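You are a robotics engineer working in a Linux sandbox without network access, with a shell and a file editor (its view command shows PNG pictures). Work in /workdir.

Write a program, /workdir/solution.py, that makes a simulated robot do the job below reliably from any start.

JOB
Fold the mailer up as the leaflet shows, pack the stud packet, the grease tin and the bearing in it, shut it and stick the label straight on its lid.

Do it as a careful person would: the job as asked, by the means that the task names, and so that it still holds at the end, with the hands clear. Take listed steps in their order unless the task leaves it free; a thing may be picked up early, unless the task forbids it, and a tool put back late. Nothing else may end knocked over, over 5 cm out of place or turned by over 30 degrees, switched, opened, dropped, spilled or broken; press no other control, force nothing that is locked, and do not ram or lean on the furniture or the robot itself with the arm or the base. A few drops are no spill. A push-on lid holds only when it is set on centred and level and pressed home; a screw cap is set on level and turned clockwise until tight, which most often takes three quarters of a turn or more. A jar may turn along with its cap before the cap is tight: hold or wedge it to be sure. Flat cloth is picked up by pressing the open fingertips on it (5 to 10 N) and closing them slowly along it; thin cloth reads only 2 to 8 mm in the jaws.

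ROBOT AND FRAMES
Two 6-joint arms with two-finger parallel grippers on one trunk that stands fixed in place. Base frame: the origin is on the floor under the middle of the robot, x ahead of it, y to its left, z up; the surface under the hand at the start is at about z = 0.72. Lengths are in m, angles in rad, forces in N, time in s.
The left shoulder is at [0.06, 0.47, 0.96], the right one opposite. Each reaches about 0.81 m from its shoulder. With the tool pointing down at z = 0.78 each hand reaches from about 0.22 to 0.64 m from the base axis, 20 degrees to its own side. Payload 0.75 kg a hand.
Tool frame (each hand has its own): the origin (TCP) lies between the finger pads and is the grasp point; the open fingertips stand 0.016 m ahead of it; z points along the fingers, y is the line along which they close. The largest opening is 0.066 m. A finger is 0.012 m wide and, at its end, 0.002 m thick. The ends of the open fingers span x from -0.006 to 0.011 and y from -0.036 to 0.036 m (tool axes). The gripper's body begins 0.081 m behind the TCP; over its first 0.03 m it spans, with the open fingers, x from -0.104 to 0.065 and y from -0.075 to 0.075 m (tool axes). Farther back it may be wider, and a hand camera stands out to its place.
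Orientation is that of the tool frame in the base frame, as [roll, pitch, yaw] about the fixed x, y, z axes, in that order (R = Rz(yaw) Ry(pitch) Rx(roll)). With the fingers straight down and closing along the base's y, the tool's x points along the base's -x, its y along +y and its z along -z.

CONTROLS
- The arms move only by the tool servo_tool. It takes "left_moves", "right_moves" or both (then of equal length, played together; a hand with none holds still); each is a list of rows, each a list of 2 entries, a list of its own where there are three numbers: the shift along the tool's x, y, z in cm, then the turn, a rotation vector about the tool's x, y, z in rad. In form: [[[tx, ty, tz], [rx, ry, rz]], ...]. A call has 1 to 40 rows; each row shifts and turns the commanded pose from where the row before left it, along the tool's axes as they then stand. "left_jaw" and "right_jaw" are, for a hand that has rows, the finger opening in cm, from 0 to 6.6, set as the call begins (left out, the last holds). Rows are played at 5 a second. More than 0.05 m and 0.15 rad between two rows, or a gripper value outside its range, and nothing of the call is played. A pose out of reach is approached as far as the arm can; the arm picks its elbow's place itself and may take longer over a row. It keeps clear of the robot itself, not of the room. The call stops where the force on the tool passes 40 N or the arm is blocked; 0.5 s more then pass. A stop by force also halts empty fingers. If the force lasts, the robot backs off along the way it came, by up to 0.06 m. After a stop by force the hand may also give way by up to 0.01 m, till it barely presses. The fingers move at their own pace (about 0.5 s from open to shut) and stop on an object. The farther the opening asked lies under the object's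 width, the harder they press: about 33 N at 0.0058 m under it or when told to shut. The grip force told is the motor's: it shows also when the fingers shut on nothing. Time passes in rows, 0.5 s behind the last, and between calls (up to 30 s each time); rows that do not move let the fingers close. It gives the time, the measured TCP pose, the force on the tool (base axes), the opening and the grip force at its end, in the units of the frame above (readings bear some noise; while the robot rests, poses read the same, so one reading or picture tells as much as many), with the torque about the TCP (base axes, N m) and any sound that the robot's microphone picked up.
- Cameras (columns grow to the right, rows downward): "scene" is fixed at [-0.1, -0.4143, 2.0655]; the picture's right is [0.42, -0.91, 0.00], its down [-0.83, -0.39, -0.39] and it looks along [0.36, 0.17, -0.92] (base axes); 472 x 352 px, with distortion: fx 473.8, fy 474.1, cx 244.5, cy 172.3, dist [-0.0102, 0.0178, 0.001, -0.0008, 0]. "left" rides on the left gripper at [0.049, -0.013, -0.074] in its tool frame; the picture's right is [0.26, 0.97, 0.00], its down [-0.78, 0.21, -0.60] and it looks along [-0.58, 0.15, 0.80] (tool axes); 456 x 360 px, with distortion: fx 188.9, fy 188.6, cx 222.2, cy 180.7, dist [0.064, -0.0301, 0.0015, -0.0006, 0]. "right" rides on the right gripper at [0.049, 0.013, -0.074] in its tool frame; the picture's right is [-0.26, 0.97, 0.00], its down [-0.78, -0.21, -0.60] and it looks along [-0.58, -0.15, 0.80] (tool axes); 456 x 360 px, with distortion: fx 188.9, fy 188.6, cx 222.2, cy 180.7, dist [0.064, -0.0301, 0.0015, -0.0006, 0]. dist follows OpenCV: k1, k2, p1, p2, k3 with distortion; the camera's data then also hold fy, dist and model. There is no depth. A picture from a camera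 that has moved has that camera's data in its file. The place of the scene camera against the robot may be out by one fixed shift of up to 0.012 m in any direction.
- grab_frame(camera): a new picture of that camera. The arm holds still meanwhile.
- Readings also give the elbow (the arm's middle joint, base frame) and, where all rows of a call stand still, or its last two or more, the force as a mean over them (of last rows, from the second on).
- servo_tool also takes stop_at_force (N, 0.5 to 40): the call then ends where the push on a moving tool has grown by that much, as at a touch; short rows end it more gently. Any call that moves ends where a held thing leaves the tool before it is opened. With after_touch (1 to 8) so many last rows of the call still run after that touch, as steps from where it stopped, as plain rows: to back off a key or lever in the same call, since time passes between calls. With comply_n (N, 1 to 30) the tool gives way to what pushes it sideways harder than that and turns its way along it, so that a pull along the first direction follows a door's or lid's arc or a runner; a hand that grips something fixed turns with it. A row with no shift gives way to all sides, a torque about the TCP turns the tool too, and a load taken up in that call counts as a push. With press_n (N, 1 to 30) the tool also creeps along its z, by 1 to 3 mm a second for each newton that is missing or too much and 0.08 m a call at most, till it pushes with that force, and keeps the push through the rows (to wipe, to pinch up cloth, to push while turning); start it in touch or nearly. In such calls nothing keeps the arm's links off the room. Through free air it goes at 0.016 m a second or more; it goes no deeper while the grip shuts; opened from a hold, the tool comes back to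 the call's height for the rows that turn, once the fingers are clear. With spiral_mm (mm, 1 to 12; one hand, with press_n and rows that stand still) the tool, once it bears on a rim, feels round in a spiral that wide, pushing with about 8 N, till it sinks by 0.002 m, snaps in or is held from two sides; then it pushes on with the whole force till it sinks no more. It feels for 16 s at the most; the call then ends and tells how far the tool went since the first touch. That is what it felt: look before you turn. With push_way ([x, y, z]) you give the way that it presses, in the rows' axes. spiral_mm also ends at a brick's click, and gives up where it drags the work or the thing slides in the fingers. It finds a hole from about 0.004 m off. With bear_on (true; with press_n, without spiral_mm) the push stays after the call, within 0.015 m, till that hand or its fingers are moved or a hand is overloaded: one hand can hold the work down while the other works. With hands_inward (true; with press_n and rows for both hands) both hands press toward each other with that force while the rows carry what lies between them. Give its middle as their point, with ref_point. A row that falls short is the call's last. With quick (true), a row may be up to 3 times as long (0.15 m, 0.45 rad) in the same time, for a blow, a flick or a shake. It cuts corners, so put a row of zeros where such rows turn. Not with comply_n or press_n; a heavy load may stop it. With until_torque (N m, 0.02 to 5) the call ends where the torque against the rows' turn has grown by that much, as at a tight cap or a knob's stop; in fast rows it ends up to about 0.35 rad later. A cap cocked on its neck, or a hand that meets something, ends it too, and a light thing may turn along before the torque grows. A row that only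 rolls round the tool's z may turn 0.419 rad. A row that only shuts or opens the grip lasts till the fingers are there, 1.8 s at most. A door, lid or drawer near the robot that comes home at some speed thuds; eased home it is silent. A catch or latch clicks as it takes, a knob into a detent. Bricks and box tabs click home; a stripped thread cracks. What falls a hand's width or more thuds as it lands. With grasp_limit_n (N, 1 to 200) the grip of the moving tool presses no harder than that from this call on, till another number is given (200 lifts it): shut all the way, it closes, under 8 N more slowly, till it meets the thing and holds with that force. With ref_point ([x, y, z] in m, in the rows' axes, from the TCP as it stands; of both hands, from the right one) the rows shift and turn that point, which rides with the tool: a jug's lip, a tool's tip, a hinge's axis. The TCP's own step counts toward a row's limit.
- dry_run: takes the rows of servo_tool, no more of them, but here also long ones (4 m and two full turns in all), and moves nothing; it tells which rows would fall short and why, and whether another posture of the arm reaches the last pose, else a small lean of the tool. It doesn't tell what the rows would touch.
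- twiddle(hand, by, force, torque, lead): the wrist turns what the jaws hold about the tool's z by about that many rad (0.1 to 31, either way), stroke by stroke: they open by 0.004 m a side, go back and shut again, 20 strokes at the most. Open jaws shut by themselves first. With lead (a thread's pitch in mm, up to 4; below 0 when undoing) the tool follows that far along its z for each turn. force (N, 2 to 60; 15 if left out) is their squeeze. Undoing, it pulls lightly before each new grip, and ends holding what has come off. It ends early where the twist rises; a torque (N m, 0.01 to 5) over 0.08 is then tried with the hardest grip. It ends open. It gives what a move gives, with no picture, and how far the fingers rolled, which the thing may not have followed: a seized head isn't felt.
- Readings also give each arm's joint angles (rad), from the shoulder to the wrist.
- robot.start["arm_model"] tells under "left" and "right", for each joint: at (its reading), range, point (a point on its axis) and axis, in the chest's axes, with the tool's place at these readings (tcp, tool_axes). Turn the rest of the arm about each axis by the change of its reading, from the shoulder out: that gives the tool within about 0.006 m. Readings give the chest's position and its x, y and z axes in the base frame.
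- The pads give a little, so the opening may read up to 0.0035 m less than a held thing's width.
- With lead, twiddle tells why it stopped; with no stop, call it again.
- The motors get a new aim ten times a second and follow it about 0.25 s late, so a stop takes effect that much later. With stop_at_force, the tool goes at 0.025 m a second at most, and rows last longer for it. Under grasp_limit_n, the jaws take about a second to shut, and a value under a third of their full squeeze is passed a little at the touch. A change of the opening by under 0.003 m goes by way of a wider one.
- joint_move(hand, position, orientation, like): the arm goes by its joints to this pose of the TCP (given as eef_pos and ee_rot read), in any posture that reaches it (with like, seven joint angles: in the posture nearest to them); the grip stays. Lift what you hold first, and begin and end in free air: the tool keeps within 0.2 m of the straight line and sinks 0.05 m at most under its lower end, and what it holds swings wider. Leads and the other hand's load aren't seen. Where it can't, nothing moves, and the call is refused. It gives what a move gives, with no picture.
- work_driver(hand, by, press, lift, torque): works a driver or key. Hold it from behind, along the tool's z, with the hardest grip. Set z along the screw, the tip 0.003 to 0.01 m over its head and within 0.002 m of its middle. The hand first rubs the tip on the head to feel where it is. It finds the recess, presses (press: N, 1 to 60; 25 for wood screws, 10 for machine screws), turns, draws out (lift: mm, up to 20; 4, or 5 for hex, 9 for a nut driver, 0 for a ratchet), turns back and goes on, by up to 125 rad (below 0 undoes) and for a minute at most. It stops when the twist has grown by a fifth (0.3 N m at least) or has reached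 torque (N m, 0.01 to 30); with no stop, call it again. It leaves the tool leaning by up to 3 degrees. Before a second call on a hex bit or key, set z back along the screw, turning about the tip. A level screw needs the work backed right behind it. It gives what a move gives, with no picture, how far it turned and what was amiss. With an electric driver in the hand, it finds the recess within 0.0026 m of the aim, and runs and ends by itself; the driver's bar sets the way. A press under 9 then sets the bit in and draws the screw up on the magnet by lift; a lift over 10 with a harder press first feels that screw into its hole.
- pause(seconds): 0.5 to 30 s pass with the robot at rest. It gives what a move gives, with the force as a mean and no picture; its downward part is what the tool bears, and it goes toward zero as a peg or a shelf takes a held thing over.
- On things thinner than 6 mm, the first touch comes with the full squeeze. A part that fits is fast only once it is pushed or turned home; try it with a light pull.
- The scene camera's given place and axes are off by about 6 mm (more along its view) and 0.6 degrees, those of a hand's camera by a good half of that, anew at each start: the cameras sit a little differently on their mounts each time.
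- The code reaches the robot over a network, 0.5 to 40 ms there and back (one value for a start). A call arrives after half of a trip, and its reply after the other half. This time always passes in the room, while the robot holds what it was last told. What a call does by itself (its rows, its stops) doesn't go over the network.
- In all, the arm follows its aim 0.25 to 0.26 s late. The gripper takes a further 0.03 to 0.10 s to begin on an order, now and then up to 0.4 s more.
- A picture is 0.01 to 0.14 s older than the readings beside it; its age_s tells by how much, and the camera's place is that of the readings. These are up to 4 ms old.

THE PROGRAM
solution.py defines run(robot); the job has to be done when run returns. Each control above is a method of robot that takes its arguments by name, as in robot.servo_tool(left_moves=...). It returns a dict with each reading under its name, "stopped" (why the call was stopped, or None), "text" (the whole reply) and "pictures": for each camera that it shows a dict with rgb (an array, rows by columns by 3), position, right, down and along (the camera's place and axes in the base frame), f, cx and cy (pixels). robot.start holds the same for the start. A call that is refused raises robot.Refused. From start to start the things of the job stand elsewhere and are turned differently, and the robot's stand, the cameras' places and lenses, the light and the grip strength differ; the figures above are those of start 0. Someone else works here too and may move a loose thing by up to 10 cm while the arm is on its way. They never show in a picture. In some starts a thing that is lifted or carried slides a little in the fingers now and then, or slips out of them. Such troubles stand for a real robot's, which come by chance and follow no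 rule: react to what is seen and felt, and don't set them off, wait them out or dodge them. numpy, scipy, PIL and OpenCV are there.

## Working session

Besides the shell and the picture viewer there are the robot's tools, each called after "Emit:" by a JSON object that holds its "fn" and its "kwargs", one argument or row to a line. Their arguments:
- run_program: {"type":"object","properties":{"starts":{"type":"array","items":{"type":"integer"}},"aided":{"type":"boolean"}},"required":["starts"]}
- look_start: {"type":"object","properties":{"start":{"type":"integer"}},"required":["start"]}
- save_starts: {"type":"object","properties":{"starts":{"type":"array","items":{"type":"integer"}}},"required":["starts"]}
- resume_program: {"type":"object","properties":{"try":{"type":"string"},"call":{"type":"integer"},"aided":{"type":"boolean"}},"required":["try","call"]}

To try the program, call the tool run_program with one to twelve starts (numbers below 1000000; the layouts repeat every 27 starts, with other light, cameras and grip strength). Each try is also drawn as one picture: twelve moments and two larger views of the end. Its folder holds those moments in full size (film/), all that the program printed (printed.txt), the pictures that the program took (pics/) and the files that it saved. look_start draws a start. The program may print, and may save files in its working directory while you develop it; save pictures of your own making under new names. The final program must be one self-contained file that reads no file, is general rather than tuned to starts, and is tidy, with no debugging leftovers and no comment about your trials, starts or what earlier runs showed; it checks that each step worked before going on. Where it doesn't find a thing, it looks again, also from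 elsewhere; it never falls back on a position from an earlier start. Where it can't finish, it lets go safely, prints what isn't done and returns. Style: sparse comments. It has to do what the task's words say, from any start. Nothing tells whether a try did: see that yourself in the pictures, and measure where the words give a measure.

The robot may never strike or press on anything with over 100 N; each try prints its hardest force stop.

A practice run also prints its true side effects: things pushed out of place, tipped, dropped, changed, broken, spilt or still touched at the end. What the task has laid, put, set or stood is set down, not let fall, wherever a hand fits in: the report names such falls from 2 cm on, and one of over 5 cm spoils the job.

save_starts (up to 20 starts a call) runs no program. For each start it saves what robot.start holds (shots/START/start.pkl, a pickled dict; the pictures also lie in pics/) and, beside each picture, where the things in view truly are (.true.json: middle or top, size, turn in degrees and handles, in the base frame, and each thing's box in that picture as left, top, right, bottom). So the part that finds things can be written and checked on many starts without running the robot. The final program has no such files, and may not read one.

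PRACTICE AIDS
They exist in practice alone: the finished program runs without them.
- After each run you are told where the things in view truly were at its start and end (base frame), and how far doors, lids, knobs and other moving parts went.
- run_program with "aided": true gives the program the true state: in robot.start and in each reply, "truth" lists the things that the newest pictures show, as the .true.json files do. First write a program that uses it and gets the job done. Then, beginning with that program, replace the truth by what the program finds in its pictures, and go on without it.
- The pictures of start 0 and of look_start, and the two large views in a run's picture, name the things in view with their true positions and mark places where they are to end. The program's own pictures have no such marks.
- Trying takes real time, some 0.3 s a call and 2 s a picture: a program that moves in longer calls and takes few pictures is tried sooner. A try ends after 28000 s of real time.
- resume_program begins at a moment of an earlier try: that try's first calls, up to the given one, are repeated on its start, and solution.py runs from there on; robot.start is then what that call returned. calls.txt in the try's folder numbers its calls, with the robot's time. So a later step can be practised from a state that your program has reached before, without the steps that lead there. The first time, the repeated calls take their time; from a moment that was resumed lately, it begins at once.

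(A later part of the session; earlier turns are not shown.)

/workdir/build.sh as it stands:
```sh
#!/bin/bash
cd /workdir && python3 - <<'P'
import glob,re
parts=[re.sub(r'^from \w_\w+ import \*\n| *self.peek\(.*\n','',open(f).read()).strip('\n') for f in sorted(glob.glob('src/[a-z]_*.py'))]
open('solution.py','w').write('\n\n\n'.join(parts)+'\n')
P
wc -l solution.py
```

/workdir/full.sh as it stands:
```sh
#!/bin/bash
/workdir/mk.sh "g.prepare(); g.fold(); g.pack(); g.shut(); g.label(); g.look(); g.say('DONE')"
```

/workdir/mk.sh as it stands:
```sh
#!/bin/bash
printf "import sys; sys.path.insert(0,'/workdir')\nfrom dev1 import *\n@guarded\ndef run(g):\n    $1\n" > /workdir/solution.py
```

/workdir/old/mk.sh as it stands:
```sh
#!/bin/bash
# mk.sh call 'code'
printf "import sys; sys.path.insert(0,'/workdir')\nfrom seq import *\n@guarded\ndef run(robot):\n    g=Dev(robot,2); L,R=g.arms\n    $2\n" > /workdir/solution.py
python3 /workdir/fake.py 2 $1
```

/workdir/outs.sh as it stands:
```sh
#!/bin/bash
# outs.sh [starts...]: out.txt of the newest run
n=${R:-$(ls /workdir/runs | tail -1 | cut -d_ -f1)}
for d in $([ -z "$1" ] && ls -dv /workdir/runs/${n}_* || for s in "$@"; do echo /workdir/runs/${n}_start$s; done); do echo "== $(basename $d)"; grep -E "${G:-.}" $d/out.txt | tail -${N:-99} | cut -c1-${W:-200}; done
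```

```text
truly, at the start (base frame, m): mailer middle [0.308, -0.155, 0.721], turned -78.0 degrees; stud packet middle [0.469, 0.206, 0.728], turned -116.0 degrees; mailer inside top [0.312, -0.154, 0.723], turned -78.0 degrees; grease tin middle [0.351, 0.119, 0.728], turned -58.0 degrees; bearing middle [0.431, 0.095, 0.728], turned 130.0 degrees; label middle [0.362, -0.467, 0.795], turned -79.0 degrees; mailer left lid wing middle [0.447, -0.025, 0.721], turned to 0.0 degrees (shut 90.0, open 0.0); mailer left back ear middle [0.365, -0.033, 0.721], turned to 0.0 degrees (shut 90.0, open 0.0); mailer left inner wall middle [0.27, 0.027, 0.721], turned to -0.0 degrees (shut 90.0, open 0.0); mailer left wall top middle [0.277, -0.006, 0.721], turned to -0.0 degrees (shut 90.0, open 0.0); label feeder middle [0.406, -0.458, 0.757], turned -79.0 degrees; mailer left outer wall middle [0.284, -0.039, 0.721], turned to -0.0 degrees (shut 90.0, open 0.0); leaflet middle [0.613, -0.481, 0.863], turned -86.0 degrees; mailer right inner wall middle [0.346, -0.337, 0.721], turned to -0.0 degrees (shut 90.0, open 0.0); mailer right wall top middle [0.34, -0.305, 0.721], turned to -0.0 degrees (shut 90.0, open 0.0); mailer right back ear middle [0.409, -0.244, 0.721], turned to 0.0 degrees (shut 90.0, open 0.0)
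truly, at the end (base frame, m): label middle [0.353, 0.037, 0.782], turned -84.0 degrees; mailer right wall top middle [0.36, -0.027, 0.782], turned to 91.0 degrees (shut 90.0, open 0.0); mailer left wall top middle [0.338, 0.142, 0.782], turned to 91.6 degrees (shut 90.0, open 0.0); mailer left outer wall middle [0.338, 0.146, 0.752], turned to 89.5 degrees (shut 90.0, open 0.0); mailer right outer wall middle [0.36, -0.03, 0.752], turned to 89.5 degrees (shut 90.0, open 0.0); mailer right inner wall middle [0.359, -0.023, 0.753], turned to 88.3 degrees (shut 90.0, open 0.0); mailer right lid wing middle [0.361, -0.017, 0.758], turned to 94.6 degrees (shut 90.0, open 0.0); mailer left inner wall middle [0.339, 0.139, 0.753], turned to 87.7 degrees (shut 90.0, open 0.0); mailer left lid wing middle [0.342, 0.133, 0.758], turned to 94.6 degrees (shut 90.0, open 0.0); mailer lid middle [0.35, 0.058, 0.78], turned to 92.1 degrees (shut 90.0, open 0.0); mailer back wall middle [0.4, 0.064, 0.752], turned to 90.6 degrees (shut 90.0, open 0.0); mailer tuck flap middle [0.301, 0.052, 0.751], turned to 87.4 degrees (shut 90.0, open 0.0); mailer front wall middle [0.297, 0.051, 0.752], turned to 87.2 degrees (shut 90.0, open 0.0); spacer bush middle [0.358, 0.5, 0.731], turned -90.0 degrees; punch plate middle [0.258, 0.51, 0.746], turned -90.0 degrees; label feeder middle [0.406, -0.458, 0.757], turned -80.0 degrees
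truly, parts that move: mailer left lid wing turns from 90 (shut) to 0 (open) degrees: 0 at the start, -13.9 to 172 on the way, 94.6 at the end; mailer left back ear turns from 90 (shut) to 0 (open) degrees: 0 at the start, -5.7 to 165 on the way, 89.6 at the end; mailer left inner wall turns from 90 (shut) to 0 (open) degrees: -0 at the start, -0.1 to 106.9 on the way, 87.7 at the end; mailer left wall top turns from 90 (shut) to 0 (open) degrees: -0 at the start, -0.5 to 96.1 on the way, 91.6 at the end; mailer left outer wall turns from 90 (shut) to 0 (open) degrees: -0 at the start, -1.1 to 90.5 on the way, 89.5 at the end; mailer right inner wall turns from 90 (shut) to 0 (open) degrees: -0 at the start, -0 to 119.8 on the way, 88.3 at the end; mailer right wall top turns from 90 (shut) to 0 (open) degrees: -0 at the start, -0.5 to 98.3 on the way, 91 at the end; mailer right back ear turns from 90 (shut) to 0 (open) degrees: 0 at the start, -5.7 to 160.5 on the way, 89.4 at the end

start 15: the program ran to its end; ended at 1232 s after 679 calls; force stops 0; side effects: none; picture: runs/085_start15/film.png
truly, at the start (base frame, m): mailer middle [0.261, -0.162, 0.721], turned -85.0 degrees; stud packet middle [0.302, 0.108, 0.728], turned -105.0 degrees; mailer inside top [0.265, -0.162, 0.723], turned -85.0 degrees; grease tin middle [0.415, 0.085, 0.728], turned 38.0 degrees; bearing middle [0.312, 0.191, 0.728], turned 74.0 degrees; label middle [0.295, -0.486, 0.795], turned -88.0 degrees; leaflet middle [0.566, -0.496, 0.863], turned -92.0 degrees; label feeder middle [0.34, -0.484, 0.757], turned -88.0 degrees; mailer right back ear middle [0.351, -0.262, 0.721], turned to 0.0 degrees (shut 90.0, open 0.0); mailer right lid wing middle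 [0.432, -0.246, 0.721], turned to 0.0 degrees (shut 90.0, open 0.0); mailer right inner wall middle [0.278, -0.347, 0.721], turned to -0.0 degrees (shut 90.0, open 0.0); mailer right wall top middle [0.275, -0.315, 0.721], turned to -0.0 degrees (shut 90.0, open 0.0); mailer left back ear middle [0.332, -0.048, 0.721], turned to 0.0 degrees (shut 90.0, open 0.0); mailer left inner wall middle [0.244, 0.023, 0.721], turned to -0.0 degrees (shut 90.0, open 0.0); mailer right outer wall middle [0.272, -0.281, 0.721], turned to -0.0 degrees (shut 90.0, open 0.0); mailer left lid wing middle [0.414, -0.049, 0.721], turned to 0.0 degrees (shut 90.0, open 0.0)
truly, at the end (base frame, m): label middle [0.353, 0.028, 0.782], turned -87.0 degrees; mailer right wall top middle [0.356, -0.036, 0.782], turned to 94.5 degrees (shut 90.0, open 0.0); mailer left wall top middle [0.346, 0.134, 0.782], turned to 91.2 degrees (shut 90.0, open 0.0); mailer right outer wall middle [0.357, -0.039, 0.752], turned to 89.6 degrees (shut 90.0, open 0.0); mailer left outer wall middle [0.346, 0.138, 0.752], turned to 89.5 degrees (shut 90.0, open 0.0); mailer right lid wing middle [0.357, -0.026, 0.758], turned to 93.8 degrees (shut 90.0, open 0.0); mailer right inner wall middle [0.356, -0.032, 0.752], turned to 84.9 degrees (shut 90.0, open 0.0); mailer left inner wall middle [0.346, 0.131, 0.753], turned to 88.2 degrees (shut 90.0, open 0.0); mailer left lid wing middle [0.348, 0.125, 0.758], turned to 94.7 degrees (shut 90.0, open 0.0); mailer lid middle [0.351, 0.049, 0.78], turned to 91.4 degrees (shut 90.0, open 0.0); mailer back wall middle [0.402, 0.053, 0.752], turned to 91.2 degrees (shut 90.0, open 0.0); mailer tuck flap middle [0.302, 0.046, 0.751], turned to 88.1 degrees (shut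 90.0, open 0.0); mailer front wall middle [0.298, 0.046, 0.752], turned to 87.4 degrees (shut 90.0, open 0.0); spacer bush middle [0.308, 0.45, 0.731], turned -90.0 degrees; punch plate middle [0.208, 0.46, 0.746], turned -90.0 degrees; spacer bush middle [0.308, 0.52, 0.731], turned -90.0 degrees
truly, parts that move: mailer right back ear turns from 90 (shut) to 0 (open) degrees: 0 at the start, -4.4 to 162.6 on the way, 89.5 at the end; mailer right lid wing turns from 90 (shut) to 0 (open) degrees: 0 at the start, -4.8 to 172 on the way, 93.8 at the end; mailer right inner wall turns from 90 (shut) to 0 (open) degrees: -0 at the start, -0 to 103.1 on the way, 84.9 at the end; mailer right wall top turns from 90 (shut) to 0 (open) degrees: -0 at the start, -1.1 to 98.4 on the way, 94.5 at the end; mailer left back ear turns from 90 (shut) to 0 (open) degrees: 0 at the start, -4.4 to 164.7 on the way, 89.5 at the end; mailer left inner wall turns from 90 (shut) to 0 (open) degrees: -0 at the start, -0 to 109.8 on the way, 88.2 at the end; mailer right outer wall turns from 90 (shut) to 0 (open) degrees: -0 at the start, -3.3 to 90.5 on the way, 89.6 at the end; mailer left lid wing turns from 90 (shut) to 0 (open) degrees: 0 at the start, -15.7 to 172 on the way, 94.7 at the end

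start 16: the program ran to its end; ended at 1313 s after 711 calls; force stops 0; side effects: none; picture: runs/085_start16/film.png
truly, at the start (base frame, m): mailer middle [0.296, -0.129, 0.721], turned -111.0 degrees; stud packet middle [0.407, 0.161, 0.728], turned 57.0 degrees; mailer inside top [0.3, -0.131, 0.723], turned -111.0 degrees; grease tin middle [0.496, 0.121, 0.728], turned 176.0 degrees; bearing middle [0.561, 0.008, 0.728], turned 85.0 degrees; label middle [0.362, -0.501, 0.795], turned -84.0 degrees; mailer right lid wing middle [0.412, -0.28, 0.721], turned to 0.0 degrees (shut 90.0, open 0.0); mailer lid middle [0.448, -0.188, 0.721], turned to -0.0 degrees (shut 90.0, open 0.0); mailer tuck flap middle [0.519, -0.215, 0.721], turned to -0.0 degrees (shut 90.0, open 0.0); mailer right back ear middle [0.333, -0.259, 0.721], turned to 0.0 degrees (shut 90.0, open 0.0); mailer back wall middle [0.373, -0.159, 0.721], turned to -0.0 degrees (shut 90.0, open 0.0); mailer left inner wall middle [0.363, 0.044, 0.721], turned to -0.0 degrees (shut 90.0, open 0.0); mailer left wall top middle [0.351, 0.013, 0.721], turned to -0.0 degrees (shut 90.0, open 0.0); mailer left outer wall middle [0.339, -0.018, 0.721], turned to -0.0 degrees (shut 90.0, open 0.0); mailer left lid wing middle [0.483, -0.095, 0.721], turned to 0.0 degrees (shut 90.0, open 0.0); mailer left front ear middle [0.26, 0.0, 0.721], turned to -0.0 degrees (shut 90.0, open 0.0)
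truly, at the end (base frame, m): label middle [0.352, 0.028, 0.782], turned -90.0 degrees; mailer left wall top middle [0.35, 0.135, 0.783], turned to 87.7 degrees (shut 90.0, open 0.0); mailer right wall top middle [0.352, -0.035, 0.783], turned to 87.2 degrees (shut 90.0, open 0.0); mailer left outer wall middle [0.35, 0.138, 0.752], turned to 89.5 degrees (shut 90.0, open 0.0); mailer right outer wall middle [0.352, -0.039, 0.752], turned to 89.5 degrees (shut 90.0, open 0.0); mailer left inner wall middle [0.35, 0.131, 0.753], turned to 91.6 degrees (shut 90.0, open 0.0); mailer right inner wall middle [0.352, -0.032, 0.753], turned to 92.1 degrees (shut 90.0, open 0.0); mailer right lid wing middle [0.354, -0.026, 0.758], turned to 93.9 degrees (shut 90.0, open 0.0); mailer left lid wing middle [0.352, 0.125, 0.758], turned to 94.8 degrees (shut 90.0, open 0.0); mailer lid middle [0.352, 0.05, 0.78], turned to 91.5 degrees (shut 90.0, open 0.0); mailer back wall middle [0.402, 0.05, 0.752], turned to 91.1 degrees (shut 90.0, open 0.0); mailer front wall middle [0.299, 0.049, 0.752], turned to 89.1 degrees (shut 90.0, open 0.0); spacer bush middle [0.358, 0.5, 0.731], turned -90.0 degrees; punch plate middle [0.258, 0.51, 0.746], turned -90.0 degrees; spacer bush middle [0.358, 0.57, 0.731], turned -90.0 degrees; label feeder middle [0.406, -0.495, 0.757], turned -84.0 degrees
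truly, parts that move: mailer right lid wing turns from 90 (shut) to 0 (open) degrees: 0 at the start, -6.5 to 172 on the way, 93.9 at the end; mailer lid turns from 90 (shut) to 0 (open) degrees: -0 at the start, -2.9 to 91.5 on the way, 91.5 at the end; mailer tuck flap turns from 90 (shut) to 0 (open) degrees: -0 at the start, -0 to 123.2 on the way, 88.1 at the end; mailer right back ear turns from 90 (shut) to 0 (open) degrees: 0 at the start, -3.6 to 154.7 on the way, 89.5 at the end; mailer back wall turns from 90 (shut) to 0 (open) degrees: -0 at the start, -0 to 91.3 on the way, 91.1 at the end; mailer left inner wall turns from 90 (shut) to 0 (open) degrees: -0 at the start, -0 to 111.5 on the way, 91.6 at the end; mailer left wall top turns from 90 (shut) to 0 (open) degrees: -0 at the start, -1.1 to 91.8 on the way, 87.7 at the end; mailer left outer wall turns from 90 (shut) to 0 (open) degrees: -0 at the start, -0.2 to 90.6 on the way, 89.5 at the end

start 19: the program ran to its end; ended at 1180 s after 654 calls; force stops 0; side effects: none; picture: runs/085_start19/film.png
truly, at the start (base frame, m): mailer middle [0.261, -0.099, 0.721], turned -85.0 degrees; stud packet middle [0.309, 0.208, 0.728], turned 60.0 degrees; mailer inside top [0.265, -0.099, 0.723], turned -85.0 degrees; grease tin middle [0.416, 0.288, 0.728], turned 113.0 degrees; bearing middle [0.429, 0.097, 0.728], turned 108.0 degrees; label middle [0.381, -0.372, 0.795], turned -126.0 degrees; mailer back wall middle [0.343, -0.093, 0.721], turned to -0.0 degrees (shut 90.0, open 0.0); mailer right back ear middle [0.35, -0.2, 0.721], turned to 0.0 degrees (shut 90.0, open 0.0); mailer right outer wall middle [0.27, -0.218, 0.721], turned to -0.0 degrees (shut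 90.0, open 0.0); mailer lid middle [0.423, -0.086, 0.721], turned to -0.0 degrees (shut 90.0, open 0.0); mailer right lid wing middle [0.431, -0.186, 0.721], turned to 0.0 degrees (shut 90.0, open 0.0); mailer right wall top middle [0.273, -0.252, 0.721], turned to -0.0 degrees (shut 90.0, open 0.0); mailer left inner wall middle [0.247, 0.086, 0.721], turned to -0.0 degrees (shut 90.0, open 0.0); mailer left back ear middle [0.333, 0.014, 0.721], turned to 0.0 degrees (shut 90.0, open 0.0); mailer front wall middle [0.18, -0.106, 0.721], turned to -0.0 degrees (shut 90.0, open 0.0); mailer left wall top middle [0.249, 0.053, 0.721], turned to -0.0 degrees (shut 90.0, open 0.0)
truly, at the end (base frame, m): label middle [0.348, 0.031, 0.782], turned -89.0 degrees; mailer right wall top middle [0.351, -0.034, 0.782], turned to 94.5 degrees (shut 90.0, open 0.0); mailer left wall top middle [0.346, 0.136, 0.783], turned to 89.7 degrees (shut 90.0, open 0.0); mailer right outer wall middle [0.351, -0.037, 0.752], turned to 89.6 degrees (shut 90.0, open 0.0); mailer left outer wall middle [0.346, 0.14, 0.752], turned to 89.5 degrees (shut 90.0, open 0.0); mailer right lid wing middle [0.352, -0.024, 0.758], turned to 94.8 degrees (shut 90.0, open 0.0); mailer right inner wall middle [0.35, -0.03, 0.752], turned to 84.8 degrees (shut 90.0, open 0.0); mailer left inner wall middle [0.347, 0.132, 0.753], turned to 89.6 degrees (shut 90.0, open 0.0); mailer left lid wing middle [0.348, 0.126, 0.758], turned to 94.8 degrees (shut 90.0, open 0.0); mailer lid middle [0.349, 0.051, 0.78], turned to 91.5 degrees (shut 90.0, open 0.0); mailer back wall middle [0.399, 0.052, 0.752], turned to 91.2 degrees (shut 90.0, open 0.0); mailer tuck flap middle [0.3, 0.05, 0.751], turned to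 88.0 degrees (shut 90.0, open 0.0); mailer front wall middle [0.295, 0.05, 0.752], turned to 85.5 degrees (shut 90.0, open 0.0); label feeder middle [0.418, -0.398, 0.757], turned -127.0 degrees; spacer bush middle [0.358, 0.5, 0.731], turned -90.0 degrees; punch plate middle [0.258, 0.51, 0.746], turned -90.0 degrees
truly, parts that move: mailer back wall turns from 90 (shut) to 0 (open) degrees: -0 at the start, -0.1 to 91.3 on the way, 91.2 at the end; mailer right back ear turns from 90 (shut) to 0 (open) degrees: 0 at the start, -4.3 to 162 on the way, 89.5 at the end; mailer right outer wall turns from 90 (shut) to 0 (open) degrees: -0 at the start, -4.3 to 90.6 on the way, 89.6 at the end; mailer lid turns from 90 (shut) to 0 (open) degrees: -0 at the start, -2.9 to 91.5 on the way, 91.5 at the end; mailer right lid wing turns from 90 (shut) to 0 (open) degrees: 0 at the start, -8.4 to 172 on the way, 94.8 at the end; mailer right wall top turns from 90 (shut) to 0 (open) degrees: -0 at the start, -0.9 to 98.3 on the way, 94.5 at the end; mailer left inner wall turns from 90 (shut) to 0 (open) degrees: -0 at the start, -0.1 to 109 on the way, 89.6 at the end; mailer left back ear turns from 90 (shut) to 0 (open) degrees: 0 at the start, -4.3 to 162.8 on the way, 89.5 at the end

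start 22: the program ran to its end; ended at 304 s after 240 calls; force stops 0; side effects: none; picture: runs/085_start22/film.png
truly, at the start (base frame, m): mailer middle [0.319, -0.09, 0.721], turned -89.0 degrees; stud packet middle [0.438, 0.133, 0.728], turned 145.0 degrees; mailer inside top [0.323, -0.09, 0.723], turned -89.0 degrees; grease tin middle [0.585, 0.159, 0.728], turned -128.0 degrees; bearing middle [0.259, 0.166, 0.728], turned 17.0 degrees; label middle [0.275, -0.468, 0.795], turned -79.0 degrees; mailer right outer wall middle [0.322, -0.209, 0.721], turned to -0.0 degrees (shut 90.0, open 0.0); mailer left inner wall middle [0.315, 0.096, 0.721], turned to -0.0 degrees (shut 90.0, open 0.0); mailer left wall top middle [0.316, 0.063, 0.721], turned to -0.0 degrees (shut 90.0, open 0.0); mailer right front ear middle [0.241, -0.199, 0.721], turned to -0.0 degrees (shut 90.0, open 0.0); mailer right wall top middle [0.322, -0.243, 0.721], turned to -0.0 degrees (shut 90.0, open 0.0); mailer left outer wall middle [0.317, 0.029, 0.721], turned to -0.0 degrees (shut 90.0, open 0.0); mailer right back ear middle [0.402, -0.196, 0.721], turned to 0.0 degrees (shut 90.0, open 0.0); mailer front wall middle [0.237, -0.092, 0.721], turned to 0.0 degrees (shut 90.0, open 0.0); mailer back wall middle [0.401, -0.088, 0.721], turned to -0.0 degrees (shut 90.0, open 0.0); mailer right inner wall middle [0.323, -0.276, 0.721], turned to -0.0 degrees (shut 90.0, open 0.0)
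truly, at the end (base frame, m): mailer middle [0.319, -0.09, 0.721], turned -89.0 degrees; stud packet middle [0.585, 0.294, 0.728], turned -120.0 degrees; mailer inside top [0.323, -0.09, 0.723], turned -89.0 degrees; grease tin middle [0.588, 0.378, 0.728], turned -7.0 degrees; bearing middle [0.472, 0.269, 0.728], turned 22.0 degrees; label middle [0.275, -0.468, 0.795], turned -79.0 degrees; label feeder middle [0.32, -0.459, 0.757], turned -79.0 degrees; mailer left inner wall middle [0.315, 0.096, 0.721], turned to -0.0 degrees (shut 90.0, open 0.0); spacer bush middle [0.358, 0.5, 0.731], turned -90.0 degrees; mailer left lid wing middle [0.479, 0.012, 0.721], turned to 0.0 degrees (shut 90.0, open 0.0); mailer left wall top middle [0.316, 0.063, 0.721], turned to -0.0 degrees (shut 90.0, open 0.0); mailer left back ear middle [0.397, 0.019, 0.721], turned to 0.0 degrees (shut 90.0, open 0.0); mailer right inner wall middle [0.323, -0.276, 0.721], turned to -0.0 degrees (shut 90.0, open 0.0); mailer left outer wall middle [0.317, 0.029, 0.721], turned to -0.0 degrees (shut 90.0, open 0.0); mailer right wall top middle [0.322, -0.243, 0.721], turned to -0.0 degrees (shut 90.0, open 0.0); mailer right outer wall middle [0.322, -0.209, 0.721], turned to -0.0 degrees (shut 90.0, open 0.0)
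truly, parts that move: mailer right outer wall turns from 90 (shut) to 0 (open) degrees: -0 at the start, -0 to -0 on the way, -0 at the end; mailer left inner wall turns from 90 (shut) to 0 (open) degrees: -0 at the start, -0 to -0 on the way, -0 at the end; mailer left wall top turns from 90 (shut) to 0 (open) degrees: -0 at the start, -0 to -0 on the way, -0 at the end; mailer right front ear turns from 90 (shut) to 0 (open) degrees: -0 at the start, -0 to -0 on the way, -0 at the end; mailer right wall top turns from 90 (shut) to 0 (open) degrees: -0 at the start, -0 to -0 on the way, -0 at the end; mailer left outer wall turns from 90 (shut) to 0 (open) degrees: -0 at the start, -0 to -0 on the way, -0 at the end; mailer right back ear turns from 90 (shut) to 0 (open) degrees: 0 at the start, 0 to 0 on the way, 0 at the end; mailer front wall turns from 90 (shut) to 0 (open) degrees: 0 at the start, 0 to 0 on the way, 0 at the end

start 23: the program ran to its end; ended at 1240 s after 689 calls; force stops 0; side effects: none; picture: runs/085_start23/film.png
truly, at the start (base frame, m): mailer middle [0.274, -0.126, 0.721], turned -106.0 degrees; stud packet middle [0.275, 0.254, 0.728], turned 13.0 degrees; mailer inside top [0.278, -0.128, 0.723], turned -106.0 degrees; grease tin middle [0.466, 0.143, 0.728], turned -34.0 degrees; bearing middle [0.38, 0.15, 0.728], turned -147.0 degrees; label middle [0.339, -0.402, 0.795], turned -120.0 degrees; mailer right lid wing middle [0.402, -0.268, 0.721], turned to 0.0 degrees (shut 90.0, open 0.0); mailer right back ear middle [0.321, -0.252, 0.721], turned to 0.0 degrees (shut 90.0, open 0.0); mailer lid middle [0.43, -0.172, 0.721], turned to -0.0 degrees (shut 90.0, open 0.0); mailer back wall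 middle [0.353, -0.15, 0.721], turned to -0.0 degrees (shut 90.0, open 0.0); label feeder middle [0.378, -0.424, 0.757], turned -120.0 degrees; mailer tuck flap middle [0.504, -0.194, 0.721], turned to -0.0 degrees (shut 90.0, open 0.0); mailer right outer wall middle [0.241, -0.241, 0.721], turned to -0.0 degrees (shut 90.0, open 0.0); mailer left inner wall middle [0.327, 0.052, 0.721], turned to -0.0 degrees (shut 90.0, open 0.0); mailer left wall top middle [0.318, 0.02, 0.721], turned to -0.0 degrees (shut 90.0, open 0.0); mailer left outer wall middle [0.308, -0.012, 0.721], turned to -0.0 degrees (shut 90.0, open 0.0)
truly, at the end (base frame, m): label middle [0.352, 0.025, 0.782], turned -89.0 degrees; mailer right wall top middle [0.352, -0.039, 0.783], turned to 87.4 degrees (shut 90.0, open 0.0); mailer left wall top middle [0.348, 0.131, 0.783], turned to 89.5 degrees (shut 90.0, open 0.0); mailer right outer wall middle [0.352, -0.042, 0.752], turned to 89.6 degrees (shut 90.0, open 0.0); mailer left outer wall middle [0.348, 0.135, 0.752], turned to 89.5 degrees (shut 90.0, open 0.0); mailer right inner wall middle [0.352, -0.035, 0.753], turned to 91.9 degrees (shut 90.0, open 0.0); mailer right lid wing middle [0.353, -0.029, 0.758], turned to 94.6 degrees (shut 90.0, open 0.0); mailer left lid wing middle [0.349, 0.121, 0.758], turned to 94.6 degrees (shut 90.0, open 0.0); mailer left inner wall middle [0.348, 0.127, 0.753], turned to 89.8 degrees (shut 90.0, open 0.0); mailer lid middle [0.35, 0.046, 0.78], turned to 91.4 degrees (shut 90.0, open 0.0); staking punch middle [0.393, 0.436, 0.757], turned -90.0 degrees; mailer back wall middle [0.401, 0.047, 0.752], turned to 91.2 degrees (shut 90.0, open 0.0); mailer tuck flap middle [0.301, 0.045,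 0.751], turned to 88.1 degrees (shut 90.0, open 0.0); mailer front wall middle [0.297, 0.045, 0.752], turned to 87.5 degrees (shut 90.0, open 0.0); staking punch middle [0.393, 0.482, 0.757], turned -90.0 degrees; label feeder middle [0.378, -0.424, 0.757], turned -120.0 degrees
truly, parts that move: mailer right lid wing turns from 90 (shut) to 0 (open) degrees: 0 at the start, -4.2 to 172 on the way, 94.6 at the end; mailer right back ear turns from 90 (shut) to 0 (open) degrees: 0 at the start, -4.4 to 157.8 on the way, 89.5 at the end; mailer lid turns from 90 (shut) to 0 (open) degrees: -0 at the start, -3 to 91.4 on the way, 91.4 at the end; mailer back wall turns from 90 (shut) to 0 (open) degrees: -0 at the start, -0 to 91.3 on the way, 91.2 at the end; mailer tuck flap turns from 90 (shut) to 0 (open) degrees: -0 at the start, -0 to 122.4 on the way, 88.1 at the end; mailer right outer wall turns from 90 (shut) to 0 (open) degrees: -0 at the start, -2.1 to 90.4 on the way, 89.6 at the end; mailer left inner wall turns from 90 (shut) to 0 (open) degrees: -0 at the start, -0 to 111.2 on the way, 89.8 at the end; mailer left wall top turns from 90 (shut) to 0 (open) degrees: -0 at the start, -0.9 to 92.6 on the way, 89.5 at the end
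```

```bash
cd /workdir; cat > sum.sh <<'E'
#!/bin/bash
G='RECOVER|EXC|DONE' N=${N:-6} W=400 /workdir/outs.sh "$@" | sed -E "s/ \(the readings[^[]*| ?; the commanded[^[]*//; s/stopped in row//; s/the force on the tool passed its limit at//; s/'in_place:[0-9]+', //; s/Failed\(.//" | cut -c1-170 | tr '\n' ' ' | sed 's/== /\n/g; s/RECOVER/\n   R/g'; echo
E
chmod +x sum.sh; ./sum.sh
```

```text
085_start5 DONE 
085_start6 
   R#155 a hand fell short of its aim') ['step:206', 'push_front:164'] 
   R#178 a hand fell short of its aim') ['step:206', 'push_front:164'] 
   R#193 a hand fell short of its aim') ['step:206', 'push_front:164'] 
   R#216 a hand fell short of its aim') ['step:206', 'push_front:164'] EXC the front wall isn't up") [('run', 5), ('fold', 14), ('raise_walls', 211), ('raise_wall', 208), ('attempt', 104), ('achieve', 183)] 
085_start7 DONE 
085_start9 EXC there is no room to fold the mailer') [('run', 5), ('prepare', 8), ('clear_table', 168)] 
085_start10 DONE 
085_start12 DONE 
085_start15 
   R#159 a hand fell short of its aim') ['step:206', 'push_front:164'] DONE 
085_start16 
   R#517 the bearing isn't in the fingers") ['put_in:188', 'pick:108'] DONE 
085_start19 DONE 
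085_start22 EXC there is no room to fold the mailer') [('run', 5), ('prepare', 8), ('clear_table', 168)] 
085_start23 DONE 
085_start25 DONE 
```

```bash
cd /workdir && ls && wc -l src/* && cat build.sh full.sh mk.sh sum.sh && cat src/c_bench.py
```

```text
__pycache__
blank0.py
build.sh
cal007.pkl
calx.pkl
dev0.py
dev1.py
dry.py
ed.py
exp1.py
fake.py
full.sh
last.sh
lay.py
lg.sh
lib0.py
lk.py
ll.sh
mk.sh
mkcal.py
mont.py
near.py
off.py
old
outs.sh
pics
pn.py
pn.sh
runs
sd.sh
seq.py
shots
solution.py
src
start0
states
sum.sh
t1.py
t_ear.py
t_hunt.py
t_l.py
t_lab.py
t_lab2.py
t_q.py
t_stop.py
t_stop2.py
v
vis0.py
      0 src/__pycache__
    341 src/a_core.py
    341 src/b_sight.py
    183 src/c_bench.py
    487 src/d_fold.py
    218 src/e_pack.py
    114 src/f_label.py
     33 src/g_job.py
   1717 totalwc: src/__pycache__: Is a directory
```

```bash
cd /workdir && cat src/e_pack.py src/g_job.py
```

```text
from d_fold import *

WIDTHS = {"grease tin": 45, "bearing": 42, "stud packet": 36}
THING_VIEWS = [(270, 70, 205), (430, 70, 205), (430, 250, 205), (270, 250, 205), (480, 380, 190), (350, 160, 190), (250, 350, 190),
               (430, -100, 205), (270, -100, 205), (235, 160, 190), (235, 10, 190), (480, 160, 170), (350, 300, 170)]
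PARKING = [(582, y) for y in range(240, 401, 8)]
RELAYS = {"left": [(x, y) for x in (470, 400) for y in (270, 200)], "right": [(x, y) for x in (330, 400) for y in (10, 80)]}
# Where each thing is set down in the mailer, in the left hand's axes, and the v at which it passes the rim.
BERTHS = {"grease tin": (-22, -2, -20), "bearing": (-10, -23, -20), "stud packet": (29, -2, -11)}
UPRIGHT = (0, 8, 270)


def bounds(x, y):
    """Points on the wall and on the part of the table that is someone else's; both lie beyond a thing at x, y."""
    wall, line = max(WALL_X, x + 28), max(350, y + 50 if x < 520 else 0)
    blocks = ([wall], range(-300, 481, 15), 260), (range(500, 650, 15), [480], 260), (range(200, 490, 12), np.arange(line, 440, 12), 60)
    return np.vstack([grid(xs, ys, z).reshape(-1, 3) for xs, ys, top in blocks for z in range(15, top, 20)])


def footprint(name):
    if name == "stud packet":
        return grid(np.linspace(-35, 35, 11), np.linspace(-18, 18, 6), 14).reshape(-1, 3)
    return np.array([(*(radius * heading(angle)), 14) for radius in (8, 15, 22) for angle in range(0, 360, 15)])


class Packer(Folder):
    def neighbours(self, name):
        return np.vstack([carry(flat(*self.things[other]), footprint(other)) for other in WIDTHS if other != name])

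    def obstacles(self, name):
        card = np.vstack([carry(a, panel.points) for a, panel in zip(self.mailer.frames(), PANELS.values())])
        return np.vstack([STAND, bounds(*self.things[name][:2]), card[card[:, 2] > 10], self.neighbours(name)])

    def stances(self, arm, point, leans, obstacles, z=5, opening=66):
        """Poses of the hand round a point on the table, each with the cost of its being cramped and its lean."""
        away = bearing(point - arm.points[1, :2])
        for spin in away + np.arange(-140, 141, 10):
            for lean in leans:
                pose = full((*point, z, *(lean * heading(spin)), spin))
                if arm.overreach(pose) < 0:
                    room = min(clearance(backed(pose, by), obstacles, opening) for by in (0, 40))
                    if room > 0:
                        yield 4 * max(12 - room, 0), lean, pose

    def feasible(self, arm, path, obstacles, opening=66):
        try:
            rows = self.plan({arm: poses(path)}, 30)[arm][2:]
        except Failed:
            return False
        return all(q[4] > 0.19 and q[1] < arm.limits[1, 1] - 0.035 and clearance(pose, obstacles, opening) > 0 for pose, q in rows)

    def choose_grasp(self, name, leans, arms):
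        x, y, yaw = self.things[name]
        obstacles, options = self.obstacles(name), []
        for arm in arms:
            for cost, lean, pose in self.stances(arm, (x, y), leans, obstacles):
                askew = abs(wrap(pose[5] - yaw, 180)) * (name == "stud packet")
                if askew < 28:
                    options.append((cost + askew + abs(lean - leans[0]) + ((pose[5] - arm.aim[5]) / 35) ** 2 + 80 * (arm is self.right), arm, lean, pose))
        for _, arm, lean, pose in sorted(options, key=lambda option: option[0]):
            if self.feasible(arm, self.route(arm, backed(pose, 90)) + [pose], obstacles):
                return arm, lean, pose
        return None

    def rake(self, name):
        """Draw a thing that can't be grasped toward the open table under the shut fingertips."""
        way = unit((400, 0.7 * self.things[name][1] - 30) - self.things[name][:2])
        point, obstacles = self.things[name][:2] + 8 * way, self.obstacles(name)
        options = [(cost + lean, arm, pose, easing) for arm in self.arms for easing in (0.3, 0.2, 0)
                   for cost, lean, pose in self.stances(arm, point, range(0, 60, 4), obstacles, 16, 0)]
        for _, arm, pose, easing in sorted(options, key=lambda option: option[0]):
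            end = shifted(pose, *(65 * way), 0, *(-easing * pose[3:5]))
            if self.feasible(arm, self.route(arm, raised(end, 60)) + [raised(pose, 15), pose, end], obstacles, 0):
                self.travel(arm, raised(end, 60), 0)
                self.move({arm: [raised(pose, 15), pose, pushing(pose, 0, 0, -8), pushing(end, *(3 * way), -8), end, raised(end, 60)]}, 6)
                self.things[name] = self.things[name] + (*(65 * way), 0)
                return
        raise Failed(f"the {name} can't be reached")

    def holding(self, arm, name):
        return -8 < arm.opening - WIDTHS[name] < 4

    def close_in(self, arm, name, grasp):
        """Bring the open fingers down round a thing, looking on the way. Tells whether it has stayed in its place."""
        self.travel(arm, backed(grasp, 90))
        for distance in (24, 0, 0) if np.hypot(*grasp[3:5]) < 33 else (24, 0):
            before, seen = self.things[name], name in self.glance(arm)
            grasp = np.r_[self.things[name][:2], grasp[2:]]
            if not seen or np.abs(wrap(self.things[name] - before)).max() > 9 or not self.feasible(arm, grasp, STAND):
                self.move({arm: backed(arm.aim, max(85 - arm.aim[2], 0))}, 15)
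                if not seen:
                    self.find_things(name)
                return False
            self.move({arm: backed(grasp, distance)}, 15)
        return True

    def pick(self, name, leans, arms):
        """Grasp a thing. Tells the hand and its lean."""
        for _ in range(7):
            choice = self.choose_grasp(name, leans, arms)
            if not choice:
                self.rake(name)
                continue
            arm, lean, grasp = choice
            if self.close_in(arm, name, grasp):
                self.grip(arm, 0)
                if not self.holding(arm, name):
                    raise Failed(f"the {name} isn't in the fingers")
                return arm, lean
        raise Failed(f"the {name} isn't where it was seen")

    def bear(self, arm, name, path):
        """Carry a thing along a path. On trouble go back the same way, down to where it was taken up if it is still held."""
        path = [arm.aim] + path
        try:
            self.move({arm: path[1:]}, 17)
            if not self.holding(arm, name):
                raise Failed(f"the {name} has slipped out")
        except Failed:
            reached = np.argmin([np.linalg.norm((pose - arm.aim)[:3]) for pose in path])
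            self.move({arm: path[not self.holding(arm, name):max(reached, 2)][::-1]}, 17)
            raise

    def find_things(self, *names):
        self.survey(names, THING_VIEWS, (-300, 450))

    def glance(self, arm):
        shot, = self.shoot(arm)
        return [name for name in WIDTHS if self.notice_again(shot, name)]

    def strays(self):
        """The things that lie in the way, those nearest to the parking spots first."""
        names = [name for name in WIDTHS if self.things[name][0] < 570 or self.things[name][1] < 230]
        return sorted(names, key=lambda name: np.linalg.norm(PARKING - self.things[name][:2], axis=1).min())

    def park(self, name):
        arm, lean = self.pick(name, (0, -15, -30, 12, 22, 30, 38, 45), self.arms)
        obstacles, start, options = self.obstacles(name), raised(arm.aim, 25), []
        for spot in PARKING + RELAYS[arm.name]:
            for cost, _, pose in self.stances(arm, spot, [lean], obstacles):
                cost += abs(pose[5] - start[5]) / 15 + max(lean - abs(pose[5] + 20) / 2, 0) - spot[1] * (spot in PARKING)
                if cdist(carry(flat(*pose[[0, 1, 5]]), footprint(name)), self.neighbours(name)).min() > 9:
                    options.append((cost + abs(wrap(pose[5] - 30, 180)) / 3 * (name == "stud packet"), pose))
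        for _, pose in sorted(options, key=lambda option: option[0]):
            gate = np.minimum(pose[:2], (520, 270))
            path = [start, np.r_[gate, raised(pose, 25)[2:]], raised(pose, 25), raised(pose, 1)]
            away = [backed(pose, 90), (gate[0], pose[1], 125, 0, 0, pose[5])]
            if self.feasible(arm, path + away, obstacles):
                self.bear(arm, name, path)
                self.grip(arm, 66)
                self.things[name] = pose[[0, 1, 5]]
                self.move({arm: away})
                if name not in self.glance(arm):
                    self.find_things(name)
                return
        raise Failed(f"there is no room to put the {name} aside")

    def clear_table(self):
        self.find_things(*WIDTHS)
        for _ in range(12):
            if not self.strays():
                return
            try:
                self.park(self.strays()[0])
            except Failed:
                self.recover()
                self.find_things(*WIDTHS)
        raise Failed("there is no room to fold the mailer")

    def berth(self, name):
        """Where a thing lies in the mailer, in the left hand's axes, or None if it lies outside."""
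        u, v = relative(self.mailer.place, self.things[name][:2])[:2]
        return (-u, v) if abs(u) < 80 and abs(v) < 50 else None

    def put_in(self, name):
        """Set a thing down in the mailer, clear of the others and of where the wings and the tuck will come down."""
        def way_in(u, v):
            return [(170, -42, 90, 0, 28, 270), (u, -42, 90, 0, 28, 270), (u, entry - 3, 88, 0, 30, 270), (u, entry, 52, 0, 28, 270),
                    (u, min(v, entry + 4), 32, 0, 18, 270), (u, v, 10, *UPRIGHT)]

        left, (u, v, entry) = self.left, BERTHS[name]
        self.retire(self.right)
        if self.berth(name):
            self.go(left, way_in(*np.clip(self.berth(name), (-36, -24), (36, 6))), 16, WIDTHS[name] + 14)
            self.grip(left, 0)
            self.go(left, [(u, v, 14, *UPRIGHT), (u, v, 10, *UPRIGHT)], 8)
        else:
            self.pick(name, (-8, 0, -15, 8), [left])
            lifted = raised(left.aim, 25)
            clear = np.r_[max(lifted[0] - 30, 340), min(lifted[1], self.mailer.place[1] + 230), lifted[2:]]
            way = [(225, 60, 30, 0, 0, 250), (190, -30, 30, *UPRIGHT)] + way_in(u, v)
            self.bear(left, name, [lifted, clear] + [placed(self.mailer.place, mirrored(pose)) for pose in way])
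            self.wait(0.5)
        if name == "bearing":
            self.go(left, (-22, -19, 12, *UPRIGHT))
            u, v = -22, -19
        self.grip(left, WIDTHS[name] + 6)
        if name == "grease tin":
            self.go(left, [(u, v, 28, *UPRIGHT), (u, -32, 28, *UPRIGHT)], 10)
            self.go(left, [(u, -32, 10, *UPRIGHT), (u, 7, 10, 0, 14, 270), (u, -10, 12, *UPRIGHT)], 8, 24)
        self.go(left, [(u, min(v, -5), 24, *UPRIGHT)] + way_in(u, v)[-2:0:-1], 15)

    def packed(self, name):
        left = self.left
        self.go(left, [(np.clip(-relative(self.mailer.place, left.aim)[0], 0, 200), -50, 110, 0, 25, 270), (0, -50, 110, 0, 25, 270)], jaw=66)
        shot, = self.shoot(left)
        self.go(left, (170, -50, 140, 0, 20, 270))
        self.look()
        score, place = spot(shot, name, (-66, 66), (-36, 36), flat(*self.mailer.place) @ frame(19 * Z))
        if score < 0.65:
            return False
        self.things[name] = placed(self.mailer.place, (*place[:2], 0, 0, 0, place[2]))[[0, 1, 5]]
        u, v = self.berth(name)
        return {"grease tin": u < -12 and v > 18, "bearing": u < -11}.get(name, True)

    def pack(self):
        for name in WIDTHS:
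            self.attempt(f"the {name} isn't packed", lambda: self.put_in(name), lambda: self.packed(name), 6)
from f_label import *


class Job(Packer, Labeller):
    def prepare(self):
        self.begin()
        self.find_label()
        self.clear_table()
        self.look()
        self.bring_to(STATION)
        self.calibrate(self.station, 0)

    def fold(self):
        self.raise_walls()
        self.fold_ears(self.right)
        self.fold_ears(self.left)
        self.lock_side(self.right, self.hold_ears)
        self.lock_side(self.left, self.hold_side)
        self.fold_flaps()


def run(robot):
    job = Job(robot)
    steps = {"making room": job.prepare, "folding": job.fold, "packing": job.pack, "shutting": job.shut, "labelling": job.label}
    try:
        for name in list(steps):
            steps[name]()
            del steps[name]
    except Failed as reason:
        print(f"Not done: {', '.join(steps)} ({reason}).")
        job.recover()
    with suppress(Failed):
        job.both(raised(WATCH, 50), jaw=66, place=job.station)
```

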